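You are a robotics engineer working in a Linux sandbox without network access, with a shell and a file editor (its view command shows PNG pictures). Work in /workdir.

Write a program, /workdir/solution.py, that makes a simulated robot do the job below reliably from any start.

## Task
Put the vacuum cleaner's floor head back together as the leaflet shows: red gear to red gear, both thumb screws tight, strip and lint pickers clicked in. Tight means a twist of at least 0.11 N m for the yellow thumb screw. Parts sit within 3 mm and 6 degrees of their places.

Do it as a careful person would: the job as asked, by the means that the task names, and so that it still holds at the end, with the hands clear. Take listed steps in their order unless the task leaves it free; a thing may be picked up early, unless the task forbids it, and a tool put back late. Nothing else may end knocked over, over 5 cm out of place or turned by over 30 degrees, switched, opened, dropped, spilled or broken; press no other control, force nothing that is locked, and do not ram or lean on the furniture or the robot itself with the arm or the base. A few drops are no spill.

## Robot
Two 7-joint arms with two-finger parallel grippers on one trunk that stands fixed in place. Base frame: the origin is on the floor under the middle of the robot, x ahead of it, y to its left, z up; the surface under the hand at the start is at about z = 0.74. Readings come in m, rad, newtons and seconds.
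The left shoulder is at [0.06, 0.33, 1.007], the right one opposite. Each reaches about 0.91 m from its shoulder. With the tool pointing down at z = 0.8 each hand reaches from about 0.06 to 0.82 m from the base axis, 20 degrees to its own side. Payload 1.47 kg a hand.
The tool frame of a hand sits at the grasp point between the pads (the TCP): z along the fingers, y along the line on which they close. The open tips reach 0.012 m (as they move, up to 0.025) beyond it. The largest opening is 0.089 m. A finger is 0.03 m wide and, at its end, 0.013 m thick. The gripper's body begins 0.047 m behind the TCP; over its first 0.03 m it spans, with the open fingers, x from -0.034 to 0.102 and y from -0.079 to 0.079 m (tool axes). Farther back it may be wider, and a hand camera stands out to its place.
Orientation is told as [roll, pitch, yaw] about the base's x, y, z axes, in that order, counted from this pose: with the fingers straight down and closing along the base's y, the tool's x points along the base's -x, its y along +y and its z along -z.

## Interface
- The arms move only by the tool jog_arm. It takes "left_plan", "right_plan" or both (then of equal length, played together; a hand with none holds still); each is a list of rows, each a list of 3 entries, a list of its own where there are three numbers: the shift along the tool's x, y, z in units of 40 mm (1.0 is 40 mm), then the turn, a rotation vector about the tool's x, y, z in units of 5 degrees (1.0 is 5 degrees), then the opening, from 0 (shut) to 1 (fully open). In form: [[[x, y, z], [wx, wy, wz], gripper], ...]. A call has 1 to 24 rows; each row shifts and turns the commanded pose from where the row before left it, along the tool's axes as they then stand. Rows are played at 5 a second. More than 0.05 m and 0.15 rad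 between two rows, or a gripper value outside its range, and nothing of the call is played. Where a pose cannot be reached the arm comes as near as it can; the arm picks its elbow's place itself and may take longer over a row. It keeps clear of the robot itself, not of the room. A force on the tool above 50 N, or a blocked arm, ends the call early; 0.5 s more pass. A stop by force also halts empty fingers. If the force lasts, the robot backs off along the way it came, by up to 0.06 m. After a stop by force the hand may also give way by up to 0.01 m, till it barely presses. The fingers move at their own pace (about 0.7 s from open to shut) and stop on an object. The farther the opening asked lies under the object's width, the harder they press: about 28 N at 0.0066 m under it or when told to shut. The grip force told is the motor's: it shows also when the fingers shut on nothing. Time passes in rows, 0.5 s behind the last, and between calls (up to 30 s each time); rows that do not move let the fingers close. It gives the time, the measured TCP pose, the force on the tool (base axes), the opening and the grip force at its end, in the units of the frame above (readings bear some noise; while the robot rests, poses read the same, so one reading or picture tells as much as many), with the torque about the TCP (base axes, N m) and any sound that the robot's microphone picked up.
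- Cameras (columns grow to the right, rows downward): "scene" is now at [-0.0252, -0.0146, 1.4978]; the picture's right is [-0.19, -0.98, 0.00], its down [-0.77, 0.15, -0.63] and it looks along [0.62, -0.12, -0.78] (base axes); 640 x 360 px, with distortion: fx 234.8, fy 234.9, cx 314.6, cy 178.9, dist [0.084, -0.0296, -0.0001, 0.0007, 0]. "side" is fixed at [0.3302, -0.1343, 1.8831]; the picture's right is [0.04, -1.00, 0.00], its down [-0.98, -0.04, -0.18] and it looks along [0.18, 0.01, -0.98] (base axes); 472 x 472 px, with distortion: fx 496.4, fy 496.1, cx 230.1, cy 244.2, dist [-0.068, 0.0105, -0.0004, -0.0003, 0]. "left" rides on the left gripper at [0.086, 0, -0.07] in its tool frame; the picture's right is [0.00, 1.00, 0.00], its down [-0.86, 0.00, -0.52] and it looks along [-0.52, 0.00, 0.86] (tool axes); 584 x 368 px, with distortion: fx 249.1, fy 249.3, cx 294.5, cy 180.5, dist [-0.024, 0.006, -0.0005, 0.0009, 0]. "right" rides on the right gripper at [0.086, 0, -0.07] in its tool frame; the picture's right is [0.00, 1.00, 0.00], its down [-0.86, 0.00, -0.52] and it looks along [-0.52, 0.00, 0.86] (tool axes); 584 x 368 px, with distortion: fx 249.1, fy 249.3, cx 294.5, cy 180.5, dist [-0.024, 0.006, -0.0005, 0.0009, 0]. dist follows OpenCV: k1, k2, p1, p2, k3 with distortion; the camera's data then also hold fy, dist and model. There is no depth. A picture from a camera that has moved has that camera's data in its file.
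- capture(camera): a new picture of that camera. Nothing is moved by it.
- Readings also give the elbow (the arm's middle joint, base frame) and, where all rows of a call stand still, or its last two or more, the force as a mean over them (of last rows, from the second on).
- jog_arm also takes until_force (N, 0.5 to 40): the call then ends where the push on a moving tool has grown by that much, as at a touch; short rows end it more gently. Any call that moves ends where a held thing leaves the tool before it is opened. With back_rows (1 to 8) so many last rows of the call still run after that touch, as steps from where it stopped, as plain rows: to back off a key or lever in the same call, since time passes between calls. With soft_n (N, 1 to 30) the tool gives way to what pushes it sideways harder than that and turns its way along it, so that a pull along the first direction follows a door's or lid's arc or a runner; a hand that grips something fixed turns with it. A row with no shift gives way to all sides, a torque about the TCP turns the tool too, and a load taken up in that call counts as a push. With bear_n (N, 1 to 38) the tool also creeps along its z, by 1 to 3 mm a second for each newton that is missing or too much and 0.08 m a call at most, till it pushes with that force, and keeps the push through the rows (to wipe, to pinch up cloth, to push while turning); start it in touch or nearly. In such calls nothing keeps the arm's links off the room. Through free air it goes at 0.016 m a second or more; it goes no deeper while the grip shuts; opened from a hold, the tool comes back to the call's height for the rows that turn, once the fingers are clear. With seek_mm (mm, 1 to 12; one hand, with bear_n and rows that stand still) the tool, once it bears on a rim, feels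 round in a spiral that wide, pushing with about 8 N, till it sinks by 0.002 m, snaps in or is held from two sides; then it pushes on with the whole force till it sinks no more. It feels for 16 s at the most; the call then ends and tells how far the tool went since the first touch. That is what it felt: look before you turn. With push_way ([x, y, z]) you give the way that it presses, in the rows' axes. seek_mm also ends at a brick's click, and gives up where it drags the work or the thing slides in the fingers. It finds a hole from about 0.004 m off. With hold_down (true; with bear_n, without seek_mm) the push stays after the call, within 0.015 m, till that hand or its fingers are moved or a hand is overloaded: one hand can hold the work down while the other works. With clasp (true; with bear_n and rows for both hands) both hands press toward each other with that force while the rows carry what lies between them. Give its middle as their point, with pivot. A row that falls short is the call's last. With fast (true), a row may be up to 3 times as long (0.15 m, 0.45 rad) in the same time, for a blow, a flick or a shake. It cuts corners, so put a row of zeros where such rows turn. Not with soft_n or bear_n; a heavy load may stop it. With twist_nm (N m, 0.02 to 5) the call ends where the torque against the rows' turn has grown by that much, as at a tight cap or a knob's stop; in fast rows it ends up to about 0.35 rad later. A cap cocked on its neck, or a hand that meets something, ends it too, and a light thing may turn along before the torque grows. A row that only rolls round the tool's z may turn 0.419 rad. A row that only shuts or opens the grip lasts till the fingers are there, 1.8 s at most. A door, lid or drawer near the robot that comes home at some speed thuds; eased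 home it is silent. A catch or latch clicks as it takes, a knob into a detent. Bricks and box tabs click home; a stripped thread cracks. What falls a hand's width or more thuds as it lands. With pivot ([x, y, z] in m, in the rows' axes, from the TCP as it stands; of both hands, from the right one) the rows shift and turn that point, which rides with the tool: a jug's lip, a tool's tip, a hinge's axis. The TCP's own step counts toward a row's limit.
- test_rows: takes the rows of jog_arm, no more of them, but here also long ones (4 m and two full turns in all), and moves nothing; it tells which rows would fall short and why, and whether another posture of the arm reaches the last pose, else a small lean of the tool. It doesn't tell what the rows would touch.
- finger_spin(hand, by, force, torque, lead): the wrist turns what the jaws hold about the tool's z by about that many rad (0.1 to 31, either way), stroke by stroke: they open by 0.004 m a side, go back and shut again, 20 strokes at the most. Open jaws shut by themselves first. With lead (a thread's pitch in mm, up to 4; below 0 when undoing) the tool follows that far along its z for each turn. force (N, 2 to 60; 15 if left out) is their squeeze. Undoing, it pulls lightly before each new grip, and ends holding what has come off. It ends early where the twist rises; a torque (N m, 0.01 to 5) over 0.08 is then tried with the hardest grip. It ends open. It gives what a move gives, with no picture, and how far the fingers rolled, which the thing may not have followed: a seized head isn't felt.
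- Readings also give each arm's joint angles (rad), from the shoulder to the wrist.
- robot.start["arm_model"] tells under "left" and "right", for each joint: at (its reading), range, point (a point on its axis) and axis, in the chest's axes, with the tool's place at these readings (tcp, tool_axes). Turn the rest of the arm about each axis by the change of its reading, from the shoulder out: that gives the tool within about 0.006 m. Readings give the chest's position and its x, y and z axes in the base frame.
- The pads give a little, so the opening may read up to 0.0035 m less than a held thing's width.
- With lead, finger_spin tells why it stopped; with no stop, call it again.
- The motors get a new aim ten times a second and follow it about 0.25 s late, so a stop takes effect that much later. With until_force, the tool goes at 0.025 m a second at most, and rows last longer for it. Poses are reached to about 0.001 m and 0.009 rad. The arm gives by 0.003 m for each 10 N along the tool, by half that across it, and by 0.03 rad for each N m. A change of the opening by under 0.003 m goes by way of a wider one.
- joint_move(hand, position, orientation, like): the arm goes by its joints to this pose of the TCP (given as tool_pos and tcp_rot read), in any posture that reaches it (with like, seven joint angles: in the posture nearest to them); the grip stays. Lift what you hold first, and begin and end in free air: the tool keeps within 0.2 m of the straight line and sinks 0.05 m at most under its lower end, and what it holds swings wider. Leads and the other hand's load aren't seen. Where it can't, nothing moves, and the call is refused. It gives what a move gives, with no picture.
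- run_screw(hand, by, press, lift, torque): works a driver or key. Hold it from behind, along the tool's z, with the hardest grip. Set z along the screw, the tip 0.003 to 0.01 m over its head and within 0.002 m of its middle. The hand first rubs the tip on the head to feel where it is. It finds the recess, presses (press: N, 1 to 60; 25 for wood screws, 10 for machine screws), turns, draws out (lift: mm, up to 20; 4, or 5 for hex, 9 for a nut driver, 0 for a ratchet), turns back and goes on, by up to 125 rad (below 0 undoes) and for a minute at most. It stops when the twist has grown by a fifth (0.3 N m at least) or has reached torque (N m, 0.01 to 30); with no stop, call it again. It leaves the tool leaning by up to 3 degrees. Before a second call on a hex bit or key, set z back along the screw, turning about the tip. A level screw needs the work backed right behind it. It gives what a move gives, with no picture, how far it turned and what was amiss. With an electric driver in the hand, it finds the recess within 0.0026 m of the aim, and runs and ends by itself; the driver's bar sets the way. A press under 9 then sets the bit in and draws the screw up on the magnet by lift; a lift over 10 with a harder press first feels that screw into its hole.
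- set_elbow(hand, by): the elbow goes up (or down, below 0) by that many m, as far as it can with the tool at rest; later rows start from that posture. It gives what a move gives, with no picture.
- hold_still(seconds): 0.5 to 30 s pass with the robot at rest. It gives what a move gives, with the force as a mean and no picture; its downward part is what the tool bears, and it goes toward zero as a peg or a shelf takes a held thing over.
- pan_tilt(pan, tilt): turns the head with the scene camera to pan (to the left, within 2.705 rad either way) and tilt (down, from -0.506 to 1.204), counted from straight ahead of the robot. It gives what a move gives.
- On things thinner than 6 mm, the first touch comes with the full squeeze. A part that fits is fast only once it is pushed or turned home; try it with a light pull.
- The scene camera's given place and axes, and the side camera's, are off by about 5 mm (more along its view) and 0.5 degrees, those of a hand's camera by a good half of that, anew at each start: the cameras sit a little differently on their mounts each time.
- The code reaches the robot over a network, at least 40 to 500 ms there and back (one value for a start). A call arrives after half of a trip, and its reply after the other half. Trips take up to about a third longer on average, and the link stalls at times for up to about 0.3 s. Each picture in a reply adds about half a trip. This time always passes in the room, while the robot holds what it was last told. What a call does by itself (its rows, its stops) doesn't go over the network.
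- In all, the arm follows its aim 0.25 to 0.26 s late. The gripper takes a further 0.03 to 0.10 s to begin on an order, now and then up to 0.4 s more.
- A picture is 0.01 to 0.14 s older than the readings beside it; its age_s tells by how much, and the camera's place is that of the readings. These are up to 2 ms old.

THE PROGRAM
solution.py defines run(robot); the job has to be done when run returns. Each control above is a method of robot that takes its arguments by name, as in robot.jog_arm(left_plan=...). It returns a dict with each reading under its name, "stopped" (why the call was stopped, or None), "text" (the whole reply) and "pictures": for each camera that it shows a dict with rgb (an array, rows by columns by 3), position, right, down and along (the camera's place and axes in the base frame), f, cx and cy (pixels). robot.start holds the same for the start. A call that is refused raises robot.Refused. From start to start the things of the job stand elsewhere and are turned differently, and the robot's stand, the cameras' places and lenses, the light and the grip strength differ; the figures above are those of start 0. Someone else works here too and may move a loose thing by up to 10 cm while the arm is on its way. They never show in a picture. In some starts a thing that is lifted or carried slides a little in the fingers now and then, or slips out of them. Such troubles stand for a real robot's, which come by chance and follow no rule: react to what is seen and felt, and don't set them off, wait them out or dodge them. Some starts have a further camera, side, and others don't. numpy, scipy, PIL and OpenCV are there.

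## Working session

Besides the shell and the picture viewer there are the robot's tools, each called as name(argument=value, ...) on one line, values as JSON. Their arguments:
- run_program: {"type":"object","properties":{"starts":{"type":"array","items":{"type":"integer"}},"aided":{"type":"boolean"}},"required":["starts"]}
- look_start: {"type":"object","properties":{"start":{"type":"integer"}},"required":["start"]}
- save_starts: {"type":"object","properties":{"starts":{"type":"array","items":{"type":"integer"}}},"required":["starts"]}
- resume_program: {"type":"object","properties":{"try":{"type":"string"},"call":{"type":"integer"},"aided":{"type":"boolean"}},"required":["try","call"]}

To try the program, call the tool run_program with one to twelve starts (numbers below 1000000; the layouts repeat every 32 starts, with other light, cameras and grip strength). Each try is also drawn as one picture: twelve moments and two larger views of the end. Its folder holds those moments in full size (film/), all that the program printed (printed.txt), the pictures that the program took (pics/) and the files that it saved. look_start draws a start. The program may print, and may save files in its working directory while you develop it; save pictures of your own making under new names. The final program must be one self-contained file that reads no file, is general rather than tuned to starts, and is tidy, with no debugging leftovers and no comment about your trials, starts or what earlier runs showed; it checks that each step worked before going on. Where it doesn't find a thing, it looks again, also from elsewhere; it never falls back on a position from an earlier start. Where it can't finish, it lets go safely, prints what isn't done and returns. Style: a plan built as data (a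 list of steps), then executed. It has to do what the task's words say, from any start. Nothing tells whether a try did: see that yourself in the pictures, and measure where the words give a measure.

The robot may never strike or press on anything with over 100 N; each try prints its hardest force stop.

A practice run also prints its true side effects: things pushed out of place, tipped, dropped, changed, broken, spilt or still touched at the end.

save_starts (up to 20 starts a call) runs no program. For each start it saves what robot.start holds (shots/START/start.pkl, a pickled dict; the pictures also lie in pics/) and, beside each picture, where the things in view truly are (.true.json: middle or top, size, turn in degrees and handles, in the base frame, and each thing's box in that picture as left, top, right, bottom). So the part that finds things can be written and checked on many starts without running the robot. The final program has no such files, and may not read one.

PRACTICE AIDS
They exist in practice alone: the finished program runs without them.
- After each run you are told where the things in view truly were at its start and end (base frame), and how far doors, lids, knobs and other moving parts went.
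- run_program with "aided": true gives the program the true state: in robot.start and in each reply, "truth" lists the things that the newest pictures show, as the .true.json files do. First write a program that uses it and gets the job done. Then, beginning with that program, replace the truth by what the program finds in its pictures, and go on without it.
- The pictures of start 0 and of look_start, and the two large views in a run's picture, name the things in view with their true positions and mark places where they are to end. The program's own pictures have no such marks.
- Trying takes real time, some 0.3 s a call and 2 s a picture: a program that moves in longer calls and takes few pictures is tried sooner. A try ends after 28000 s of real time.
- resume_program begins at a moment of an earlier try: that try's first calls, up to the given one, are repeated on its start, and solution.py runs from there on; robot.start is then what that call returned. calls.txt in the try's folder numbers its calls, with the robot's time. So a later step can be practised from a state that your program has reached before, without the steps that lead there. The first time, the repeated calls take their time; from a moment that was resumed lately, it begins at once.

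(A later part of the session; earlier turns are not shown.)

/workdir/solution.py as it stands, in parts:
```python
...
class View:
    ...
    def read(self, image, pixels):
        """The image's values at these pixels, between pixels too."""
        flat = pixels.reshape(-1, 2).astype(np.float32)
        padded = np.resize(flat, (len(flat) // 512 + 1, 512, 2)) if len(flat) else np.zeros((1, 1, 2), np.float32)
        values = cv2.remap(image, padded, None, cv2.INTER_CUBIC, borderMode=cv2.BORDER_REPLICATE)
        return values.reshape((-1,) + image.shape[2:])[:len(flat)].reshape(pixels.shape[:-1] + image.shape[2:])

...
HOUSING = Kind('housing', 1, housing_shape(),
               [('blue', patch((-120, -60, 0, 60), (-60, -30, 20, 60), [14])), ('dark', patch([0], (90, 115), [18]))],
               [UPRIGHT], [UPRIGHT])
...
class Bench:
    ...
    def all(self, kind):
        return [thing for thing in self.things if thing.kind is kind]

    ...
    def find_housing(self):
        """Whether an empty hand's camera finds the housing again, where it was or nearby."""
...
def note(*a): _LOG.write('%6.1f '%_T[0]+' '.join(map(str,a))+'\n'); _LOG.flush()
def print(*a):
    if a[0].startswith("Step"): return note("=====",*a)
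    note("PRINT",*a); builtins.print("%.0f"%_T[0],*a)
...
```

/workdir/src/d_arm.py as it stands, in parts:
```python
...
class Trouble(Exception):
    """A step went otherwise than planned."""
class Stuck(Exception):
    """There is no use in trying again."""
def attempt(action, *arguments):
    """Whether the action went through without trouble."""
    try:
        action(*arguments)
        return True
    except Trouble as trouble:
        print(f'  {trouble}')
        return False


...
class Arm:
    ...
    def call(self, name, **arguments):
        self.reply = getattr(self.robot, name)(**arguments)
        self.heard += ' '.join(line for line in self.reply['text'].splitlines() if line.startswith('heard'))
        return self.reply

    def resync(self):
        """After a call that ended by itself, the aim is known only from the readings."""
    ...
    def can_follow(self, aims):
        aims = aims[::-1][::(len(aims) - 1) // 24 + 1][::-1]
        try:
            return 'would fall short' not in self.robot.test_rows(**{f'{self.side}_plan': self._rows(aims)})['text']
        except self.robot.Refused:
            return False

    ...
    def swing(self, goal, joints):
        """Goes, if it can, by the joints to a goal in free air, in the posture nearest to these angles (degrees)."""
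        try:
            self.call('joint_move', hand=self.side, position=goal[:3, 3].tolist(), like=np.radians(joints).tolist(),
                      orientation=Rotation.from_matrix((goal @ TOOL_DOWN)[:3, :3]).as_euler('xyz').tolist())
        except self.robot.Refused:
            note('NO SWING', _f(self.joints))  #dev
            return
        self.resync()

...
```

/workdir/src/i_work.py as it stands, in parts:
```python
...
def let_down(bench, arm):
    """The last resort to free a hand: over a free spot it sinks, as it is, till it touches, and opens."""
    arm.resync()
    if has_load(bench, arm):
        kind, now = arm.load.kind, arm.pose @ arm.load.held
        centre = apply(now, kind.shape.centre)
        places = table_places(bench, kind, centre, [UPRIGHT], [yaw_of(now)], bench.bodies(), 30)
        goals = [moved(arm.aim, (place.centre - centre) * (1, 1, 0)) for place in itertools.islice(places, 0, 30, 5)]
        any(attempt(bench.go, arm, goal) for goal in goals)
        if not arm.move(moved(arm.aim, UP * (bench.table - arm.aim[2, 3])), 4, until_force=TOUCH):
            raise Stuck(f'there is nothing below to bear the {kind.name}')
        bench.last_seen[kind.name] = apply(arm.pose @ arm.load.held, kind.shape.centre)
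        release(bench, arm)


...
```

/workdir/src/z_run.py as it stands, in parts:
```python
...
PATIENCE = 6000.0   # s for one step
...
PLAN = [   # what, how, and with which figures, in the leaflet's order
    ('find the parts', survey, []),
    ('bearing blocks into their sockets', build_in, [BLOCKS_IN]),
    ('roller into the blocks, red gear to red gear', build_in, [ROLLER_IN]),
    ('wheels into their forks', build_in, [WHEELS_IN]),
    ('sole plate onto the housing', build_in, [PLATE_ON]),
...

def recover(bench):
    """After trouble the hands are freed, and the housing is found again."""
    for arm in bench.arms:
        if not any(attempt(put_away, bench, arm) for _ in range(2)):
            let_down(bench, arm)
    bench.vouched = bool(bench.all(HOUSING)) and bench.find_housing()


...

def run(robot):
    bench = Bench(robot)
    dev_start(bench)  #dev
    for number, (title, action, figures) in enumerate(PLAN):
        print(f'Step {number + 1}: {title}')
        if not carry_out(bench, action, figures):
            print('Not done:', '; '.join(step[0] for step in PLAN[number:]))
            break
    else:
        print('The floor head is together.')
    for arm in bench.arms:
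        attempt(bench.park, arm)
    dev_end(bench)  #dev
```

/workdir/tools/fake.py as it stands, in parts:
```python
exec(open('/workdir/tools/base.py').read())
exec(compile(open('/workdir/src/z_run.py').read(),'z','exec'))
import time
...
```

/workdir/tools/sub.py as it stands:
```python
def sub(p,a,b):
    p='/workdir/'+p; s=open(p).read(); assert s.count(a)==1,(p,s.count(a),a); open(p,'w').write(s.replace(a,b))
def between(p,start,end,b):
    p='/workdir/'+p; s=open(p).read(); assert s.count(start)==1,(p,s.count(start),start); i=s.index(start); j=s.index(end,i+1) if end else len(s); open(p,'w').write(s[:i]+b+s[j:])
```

```bash
cd /workdir; export OMP_NUM_THREADS=1; ls runs/026_start62 runs/026_start62/film | head -40; grep -h heard runs/02[4-8]*/log.txt | awk '{$1=""; print}' | sort | uniq -c | sort -rn | head; cat src/a_geom.py | head -30; cat src/e_fit.py | head -20
```

```text
runs/026_start62:
calls.txt
film
film.png
log.txt
looks.pkl
pics
printed.txt
solution.py

runs/026_start62/film:
00_0s.png
01_33s.png
02_80s.png
03_134s.png
04_188s.png
05_310s.png
06_432s.png
07_662s.png
08_784s.png
09_942s.png
10_1165s.png
11_1322s.png
     83  heard: snap
     19  FELT lint picker [0.0] 'heard: snap'
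     15  FELT lint picker [-0.1] 'heard: snap'
     12  FELT lint picker [0.1] 'heard: snap'
      4  FELT rubber strip [0.2 0.2] 'heard: snap'
      4  FELT rubber strip [0.0 0.0] 'heard: snap'
      3  FELT rubber strip [0.2 0.1] 'heard: snap'
      3  FELT rubber strip [0.1 0.0] 'heard: snap'
      3  FELT lint picker [0.2] 'heard: snap'
      3  FELT lint picker [-0.2] 'heard: snap'
"""Puts the vacuum cleaner's floor head together, in the order of its leaflet."""
import functools
import itertools
from collections import namedtuple

import cv2
import numpy as np
from scipy.ndimage import grey_dilation
from scipy.optimize import least_squares
from scipy.spatial import cKDTree
from scipy.spatial.transform import Rotation

MM = 1e-3
UP = np.array([0.0, 0.0, 1.0])


# ------------------------------------------------------------------ poses (4 x 4 matrices)

def pose(position=(0, 0, 0), turn=(0, 0, 0)):
    """A pose from a position (m) and a rotation vector (rad)."""
    out = np.eye(4)
    out[:3, :3] = Rotation.from_rotvec(turn).as_matrix()
    out[:3, 3] = position
    return out


def shift(x=0.0, y=0.0, z=0.0):
    """A shift in millimetres."""
    return pose(np.array([x, y, z], float) * MM)



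# ------------------------------------------------------------------ fitting shapes to pictures

Fit = namedtuple('Fit', 'pose score')
FINE = (2.5, 1.8, 1.4, 1.2)
ON_TABLE = (8, 8, 0, 0, 0, 5)
LOCK_REACH = 24


def nudge(x):
    """The pose of six numbers: millimetres and degrees."""
    return shift(*x[:3]) @ turn(*x[3:6])


def solve_edges(sightings, spread, reaches, start=0.0):
    """Finds the numbers x that lay the edges of sightings(x) on the steps in the pictures.

    sightings(x) lists (view, shape, pose, other things); spread is how far each number may be
    from zero. Returns x and the share of the edges that the pictures bear out.
```

```bash
cd /workdir; export OMP_NUM_THREADS=1; grep -h heard runs/02[4-8]*/log.txt | grep -v FELT | awk '{$1=""; print}' | sort | uniq -c
python3 - <<'E'
exec(open('tools/sub.py').read())
sub('src/d_arm.py','''        self.reply = getattr(self.robot, name)(**arguments)
''','''        try:
            self.reply = getattr(self.robot, name)(**arguments)
        except self.robot.Refused as refusal:
            raise Trouble(f'{name} was refused: {refusal}') from refusal
''')
sub('src/d_arm.py','''        except self.robot.Refused:
            note('NO SWING\'''','''        except Trouble:
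            note('NO SWING\'''')
sub('src/d_arm.py','''    """Whether the action went through without trouble."""
    try:
        action(*arguments)
        return True
    except Trouble as trouble:''','''    """Whether the action went through without trouble, and its pictures gave something to reckon with."""
    try:
        action(*arguments)
        return True
    except (Trouble, ValueError, IndexError) as trouble:''')
sub('src/i_work.py',"            raise Stuck(f'there is nothing below to bear the {kind.name}')","            raise Trouble(f'there is nothing below to bear the {kind.name}')")
between('src/z_run.py',"def recover(","def run(",'''def free_hands(bench):
    for arm in bench.arms:
        any(attempt(way, bench, arm) for way in (put_away, put_away, let_down))


def recover(bench):
    """After trouble the hands are freed, and the housing is found again."""
    free_hands(bench)
    if any(arm.load for arm in bench.arms):
        raise Stuck('a hand cannot be freed')
    bench.vouched = bool(bench.all(HOUSING)) and bench.find_housing()


def carry_out(bench, action, figures):
    """Whether a step got done, at the first attempt or a later one."""
    bench.deadline = bench.time + PATIENCE
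    try:
        for _ in range(16):
            if attempt(action, bench, *figures):
                return True
            attempt(recover, bench)
    except Stuck as reason:
        print(f'  {reason}')
    return False


''')
sub('src/z_run.py','''            print('Not done:', '; '.join(step[0] for step in PLAN[number:]))
''','''            free_hands(bench)
            print('Not done:', '; '.join(step[0] for step in PLAN[number:]))
''')
E
./mk.sh final; awk 'length>120' solution.py; python3 tools/lint.py | grep -v "unused local"; grep -nE "note\(|dev|_f\(|show\(" solution.py | head; wc solution.py; tail -50 solution.py
```

```text
      1  bear [-0.1 -0.3 -0.1][0.2 0.1 0.2] F [-2.2 0.4 6.8] w 4.2 ['heard: snap']
      1  bear [-0.5 0.5 0.2][-0.1 -0.2 -0.0] F [-0.5 -2.0 7.2] w 3.9 ['heard: snap']
      1  bear [0.1 1.7 -0.5][-1.8 -1.1 -0.1] F [-1.7 -1.5 7.4] w 4.1 ['the right tool went since the first touch: [-0.0014, 0.0002, -0.007]', 'heard: snap'] STOP
      1  bear [0.2 -0.1 -0.7][0.2 -0.1 0.4] F [-3.9 1.2 8.6] w 12.2 ['heard: snap']
      1  bear [0.2 -0.4 -0.9][-0.3 -0.1 0.0] F [-3.6 3.5 9.1] w 12.1 ['heard: snap']
      1  bear [0.2 -0.5 -0.4][0.2 -0.2 0.1] F [-3.2 0.4 8.9] w 3.9 ['heard: snap']
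      1  bear [0.2 0.4 0.2][0.1 0.1 0.1] F [-3.3 -1.9 7.8] w 3.8 ['heard: snap']
      1  bear [0.3 -0.2 0.0][0.0 -0.0 0.2] F [-1.5 3.6 8.1] w 12.3 ['heard: snap']
      1  bear [0.3 0.2 0.2][0.1 0.0 -0.1] F [-3.7 -0.8 7.1] w 3.8 ['heard: snap']
      1  bear [0.4 -0.1 -0.2][-0.1 -0.0 0.1] F [-4.2 -1.8 8.3] w 12.0 ['heard: snap']
      1  bear [0.4 0.3 0.3][0.1 0.1 -0.2] F [-4.6 -1.4 9.3] w 12.3 ['heard: snap']
      1  bear [0.5 -0.1 -0.0][-0.3 -0.1 -0.2] F [-2.4 -1.3 7.2] w 4.2 ['the right tool went since the first touch: [-0.0003, -0.0003, -0.0008]', 'heard: snap'] STOP
      1  bear [0.5 0.1 -0.3][-0.1 -0.0 0.0] F [-4.0 -1.1 8.8] w 3.7 ['heard: snap']
      1  bear [0.6 -0.1 -0.1][-0.0 -0.2 -0.2] F [-3.5 -1.8 7.7] w 4.1 ['heard: snap']
      1  bear [0.8 0.7 -0.3][0.2 0.1 0.1] F [-4.1 -1.4 7.7] w 3.9 ['heard: snap']
      1  bear [0.9 -0.2 -0.9][-0.4 -0.2 -0.1] F [-2.2 -1.1 6.6] w 4.1 ['the right tool went since the first touch: [-0.0005, 0.0, -0.0025]', 'heard: snap'] STOP
      1  bear [1.1 -0.9 0.0][0.2 -0.3 -0.1] F [-2.7 3.8 8.1] w 12.0 ['heard: snap']
      1  bear [1.1 1.1 -0.3][0.3 -0.2 0.0] F [-2.1 -2.1 6.8] w 3.8 ['heard: snap']
      1  bear [1.5 0.2 0.1][0.2 -0.1 0.1] F [-2.8 -2.4 8.9] w 12.0 ['heard: snap']
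      1  bear [1.7 0.6 0.1][0.1 -0.2 0.1] F [-3.8 -1.0 8.6] w 12.1 ['heard: snap']
      2  heard: pop
     83  heard: snap
      1  touch [-0.0 -0.8 -0.2][0.1 0.0 0.1] F [-0.1 0.1 0.5] w 12.1 ['heard: snap'] STOP
      1  touch [-0.1 -0.2 -0.1][0.1 0.1 -0.2] F [-0.4 1.3 1.1] w 11.9 ['heard: snap']
      1  touch [-0.1 -0.2 0.1][-0.1 -0.2 -0.2] F [1.5 1.1 -0.9] w 12.0 ['heard: snap'] STOP
      1  touch [-0.1 0.2 0.0][0.0 -0.1 0.2] F [-0.4 -0.8 -0.2] w 11.9 ['heard: snap'] STOP
      1  touch [-0.2 -0.1 -0.1][-0.0 -0.1 0.1] F [-0.2 0.5 -3.8] w 3.7 ['heard: snap'] STOP
      1  touch [-0.2 -0.2 -0.2][0.2 -0.1 -0.1] F [0.2 -0.4 1.2] w 12.1 ['heard: snap'] STOP
      1  touch [-0.2 -0.3 -0.1][0.3 0.0 0.1] F [1.3 -0.3 2.6] w 12.0 ['heard: snap']
      1  touch [-0.2 -0.4 0.2][0.1 0.1 -0.2] F [1.1 -0.3 -1.7] w 12.0 ['heard: snap'] STOP
      1  touch [-0.2 0.1 0.2][-0.1 -0.2 -0.1] F [0.3 0.3 1.6] w 12.0 ['heard: snap'] STOP
      1  touch [-0.2 0.2 -0.0][-0.1 0.0 -0.3] F [1.4 -0.9 -2.1] w 11.9 ['heard: snap'] STOP
      1  touch [-0.2 0.2 0.1][0.1 -0.2 0.0] F [0.6 -0.6 0.0] w 12.1 ['heard: snap'] STOP
      1  touch [-0.2 0.2 0.2][0.1 0.0 0.1] F [1.1 0.5 -2.1] w 11.9 ['heard: snap'] STOP
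      1  touch [-0.2 0.3 -0.1][-0.0 -0.3 0.2] F [1.2 -1.0 0.2] w 4.1 ['heard: snap'] STOP
      1  touch [-0.2 0.4 0.2][0.1 -0.1 0.1] F [-0.5 0.2 0.4] w 12.0 ['heard: snap'] STOP
      1  touch [-0.3 -0.1 0.1][-0.1 0.1 0.1] F [-0.7 0.4 -0.7] w 12.1 ['heard: snap'] STOP
      1  touch [-0.3 -0.6 0.5][0.7 -0.0 0.1] F [-0.1 -0.3 1.3] w 12.1 ['heard: snap'] STOP
      1  touch [-0.4 -0.6 0.1][-0.1 0.1 -0.2] F [0.0 -0.6 -0.3] w 11.8 ['heard: snap'] STOP
      1  touch [-0.4 0.0 -0.1][-0.0 0.0 0.0] F [1.7 0.3 -0.2] w 4.0 ['heard: snap'] STOP
      1  touch [-0.4 0.1 -0.0][0.1 0.0 0.2] F [0.3 0.0 0.9] w 11.8 ['heard: snap'] STOP
      1  touch [-0.4 0.2 -0.2][-0.0 0.0 0.0] F [-0.2 -1.4 0.5] w 11.8 ['heard: snap'] STOP
      1  touch [-0.5 -0.6 0.1][-0.1 -0.3 -0.1] F [0.6 -0.3 -2.2] w 11.9 ['heard: snap'] STOP
      1  touch [-0.5 0.3 0.0][0.1 -0.2 -0.1] F [0.4 0.6 -2.0] w 12.0 ['heard: snap'] STOP
      1  touch [-0.6 -0.3 0.3][-0.1 -0.0 0.0] F [-0.5 0.7 -0.4] w 4.0 ['heard: snap'] STOP
      1  touch [-0.6 0.5 -0.1][0.1 -0.2 -0.2] F [0.0 -1.3 -5.6] w 12.0 ['heard: snap'] STOP
      1  touch [-0.6 0.7 0.1][0.1 -0.1 -0.0] F [0.0 0.6 -0.6] w 11.7 ['heard: snap'] STOP
      1  touch [-0.7 -0.1 -0.1][-0.2 0.0 0.0] F [1.1 -0.3 -3.4] w 11.9 ['heard: snap'] STOP
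      1  touch [-0.7 -0.4 -0.2][0.1 -0.1 -0.1] F [0.2 0.5 1.6] w 12.0 ['heard: snap']
      1  touch [0.0 -0.4 0.4][-0.1 -0.1 -0.1] F [0.3 -2.2 2.1] w 11.9 ['heard: snap']
      1  touch [0.0 0.1 -0.3][0.0 0.1 0.2] F [-0.4 1.1 2.9] w 12.1 ['heard: snap']
      1  touch [0.0 0.1 0.2][-0.1 -0.0 0.1] F [-0.2 0.3 3.4] w 12.5 ['heard: snap']
      1  touch [0.0 0.2 0.3][-0.1 0.1 0.2] F [0.9 -1.3 -0.2] w 11.9 ['heard: snap'] STOP
      1  touch [0.0 0.5 -0.1][-0.0 -0.1 -0.1] F [-0.1 0.6 3.3] w 12.3 ['heard: snap']
      1  touch [0.1 -0.0 -0.1][-0.1 -0.1 -0.2] F [0.9 -0.6 0.7] w 12.1 ['heard: snap']
      1  touch [0.1 -0.0 0.3][0.0 -0.1 -0.2] F [1.4 0.0 -1.3] w 4.0 ['heard: snap'] STOP
      1  touch [0.1 -0.1 0.0][0.1 -0.1 -0.1] F [0.3 -0.8 0.3] w 12.0 ['heard: snap'] STOP
      1  touch [0.1 -0.1 0.2][-0.1 0.3 -0.1] F [-0.2 -0.4 0.0] w 4.1 ['heard: snap'] STOP
      1  touch [0.1 -0.3 0.0][-0.0 -0.1 0.1] F [-0.8 0.3 0.6] w 12.2 ['heard: snap'] STOP
      1  touch [0.1 -0.4 -0.2][0.0 -0.0 -0.1] F [-0.8 0.1 1.8] w 12.1 ['heard: snap']
      1  touch [0.1 -0.5 -0.0][0.2 0.0 -0.2] F [0.5 0.0 0.3] w 12.3 ['heard: snap'] STOP
      1  touch [0.1 0.0 0.0][0.2 0.1 0.1] F [-1.0 0.6 0.0] w 11.8 ['heard: snap'] STOP
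      1  touch [0.1 0.4 0.0][0.0 -0.1 -0.0] F [0.5 -0.3 -1.3] w 4.1 ['heard: snap'] STOP
      1  touch [0.1 0.4 0.0][0.1 -0.1 0.1] F [-0.5 -1.0 -0.9] w 12.1 ['heard: snap'] STOP
      1  touch [0.1 0.6 -0.2][0.1 -0.2 0.2] F [2.7 -1.3 1.4] w 11.8 ['heard: snap']
      1  touch [0.2 -0.2 -0.4][-0.1 0.0 -0.2] F [0.0 0.3 1.0] w 11.9 ['heard: snap'] STOP
      1  touch [0.2 -0.5 -0.1][0.0 0.0 0.1] F [1.2 0.8 1.0] w 11.9 ['heard: snap'] STOP
      1  touch [0.2 0.3 -0.0][-0.0 -0.0 -0.1] F [-1.1 1.9 2.1] w 11.9 ['heard: snap']
      1  touch [0.2 0.4 -0.1][-0.1 0.1 -0.0] F [1.1 -0.4 -0.9] w 3.8 ['heard: snap'] STOP
      1  touch [0.3 -0.0 -0.0][-0.1 0.1 0.3] F [1.5 0.7 -3.3] w 4.2 ['heard: snap'] STOP
      1  touch [0.3 -0.0 -0.4][-0.2 0.0 -0.0] F [-0.2 -0.3 1.2] w 11.8 ['heard: snap']
      1  touch [0.3 -0.2 -0.1][0.2 0.1 0.1] F [0.4 0.7 -2.6] w 12.0 ['heard: snap'] STOP
      1  touch [0.3 -0.6 -0.1][-0.0 -0.0 0.3] F [-1.8 -0.7 2.7] w 12.0 ['heard: snap']
      1  touch [0.4 -0.0 0.2][0.1 -0.1 -0.2] F [-0.4 -0.8 0.5] w 12.2 ['heard: snap'] STOP
      1  touch [0.5 -0.3 0.3][-0.1 0.1 0.1] F [-0.6 1.4 0.4] w 4.1 ['heard: snap'] STOP
      1  touch [0.5 0.3 0.0][0.1 -0.1 0.1] F [0.2 -1.5 0.4] w 12.2 ['heard: snap'] STOP
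      1  touch [0.6 -0.2 -0.1][0.0 0.1 0.0] F [0.7 -0.1 -1.6] w 4.0 ['heard: snap'] STOP
      1  touch [0.6 0.1 0.2][-0.1 0.1 0.1] F [0.0 -1.1 -0.6] w 4.1 ['heard: snap'] STOP
      1  touch [0.7 -0.4 0.3][-0.1 0.1 -0.1] F [-0.8 -1.0 0.5] w 4.2 ['heard: snap'] STOP
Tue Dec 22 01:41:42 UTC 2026
unused globals ['run']
unused methods []
long lines []
  2369  14303 116017 solution.py
PICKERS_IN = Seating(PICKER, pair(*POCKET, ON_PLATE), 3.0, 0, [(0, 0, 14)], True)
PLAN = [   # what, how, and with which figures, in the leaflet's order
    ('find the parts', survey, []),
    ('bearing blocks into their sockets', build_in, [BLOCKS_IN]),
    ('roller into the blocks, red gear to red gear', build_in, [ROLLER_IN]),
    ('wheels into their forks', build_in, [WHEELS_IN]),
    ('sole plate onto the housing', build_in, [PLATE_ON]),
    ('thumb screws in and tight', tighten, [SCREWS_IN, 0.17]),
    ('strip clicked into its channel', build_in, [STRIP_IN]),
    ('lint pickers clicked into their pockets', build_in, [PICKERS_IN])]


def free_hands(bench):
    for arm in bench.arms:
        any(attempt(way, bench, arm) for way in (put_away, put_away, let_down))


def recover(bench):
    """After trouble the hands are freed, and the housing is found again."""
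    free_hands(bench)
    if any(arm.load for arm in bench.arms):
        raise Stuck('a hand cannot be freed')
    bench.vouched = bool(bench.all(HOUSING)) and bench.find_housing()


def carry_out(bench, action, figures):
    """Whether a step got done, at the first attempt or a later one."""
    bench.deadline = bench.time + PATIENCE
    try:
        for _ in range(16):
            if attempt(action, bench, *figures):
                return True
            attempt(recover, bench)
    except Stuck as reason:
        print(f'  {reason}')
    return False


def run(robot):
    bench = Bench(robot)
    for number, (title, action, figures) in enumerate(PLAN):
        print(f'Step {number + 1}: {title}')
        if not carry_out(bench, action, figures):
            free_hands(bench)
            print('Not done:', '; '.join(step[0] for step in PLAN[number:]))
            break
    else:
        print('The floor head is together.')
    for arm in bench.arms:
        attempt(bench.park, arm)
```

```bash
cd /workdir; ls; wc -l solution.py; cat mk.sh; python3 tools/lint.py | grep -v "unused local"; cp solution.py /tmp/sol_before.py; ./mk.sh final; cmp solution.py /tmp/sol_before.py && echo same
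```

```text
exp
mk.sh
pics
runs
shots
solution.py
src
start0
tools
view
2369 solution.py
#!/bin/bash
# mk.sh [final] [extra.py]
cd /workdir
if [ "$1" = final ]; then cat src/[a-z]_*.py | grep -v '#dev$' > solution.py
else cat src/[a-z]_*.py exp/dev.py $1 > solution.py; fi
(cd /tmp; python3 -c "exec(open('/workdir/solution.py').read())"); date
unused globals ['run']
unused methods []
long lines []
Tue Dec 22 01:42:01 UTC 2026
same
```

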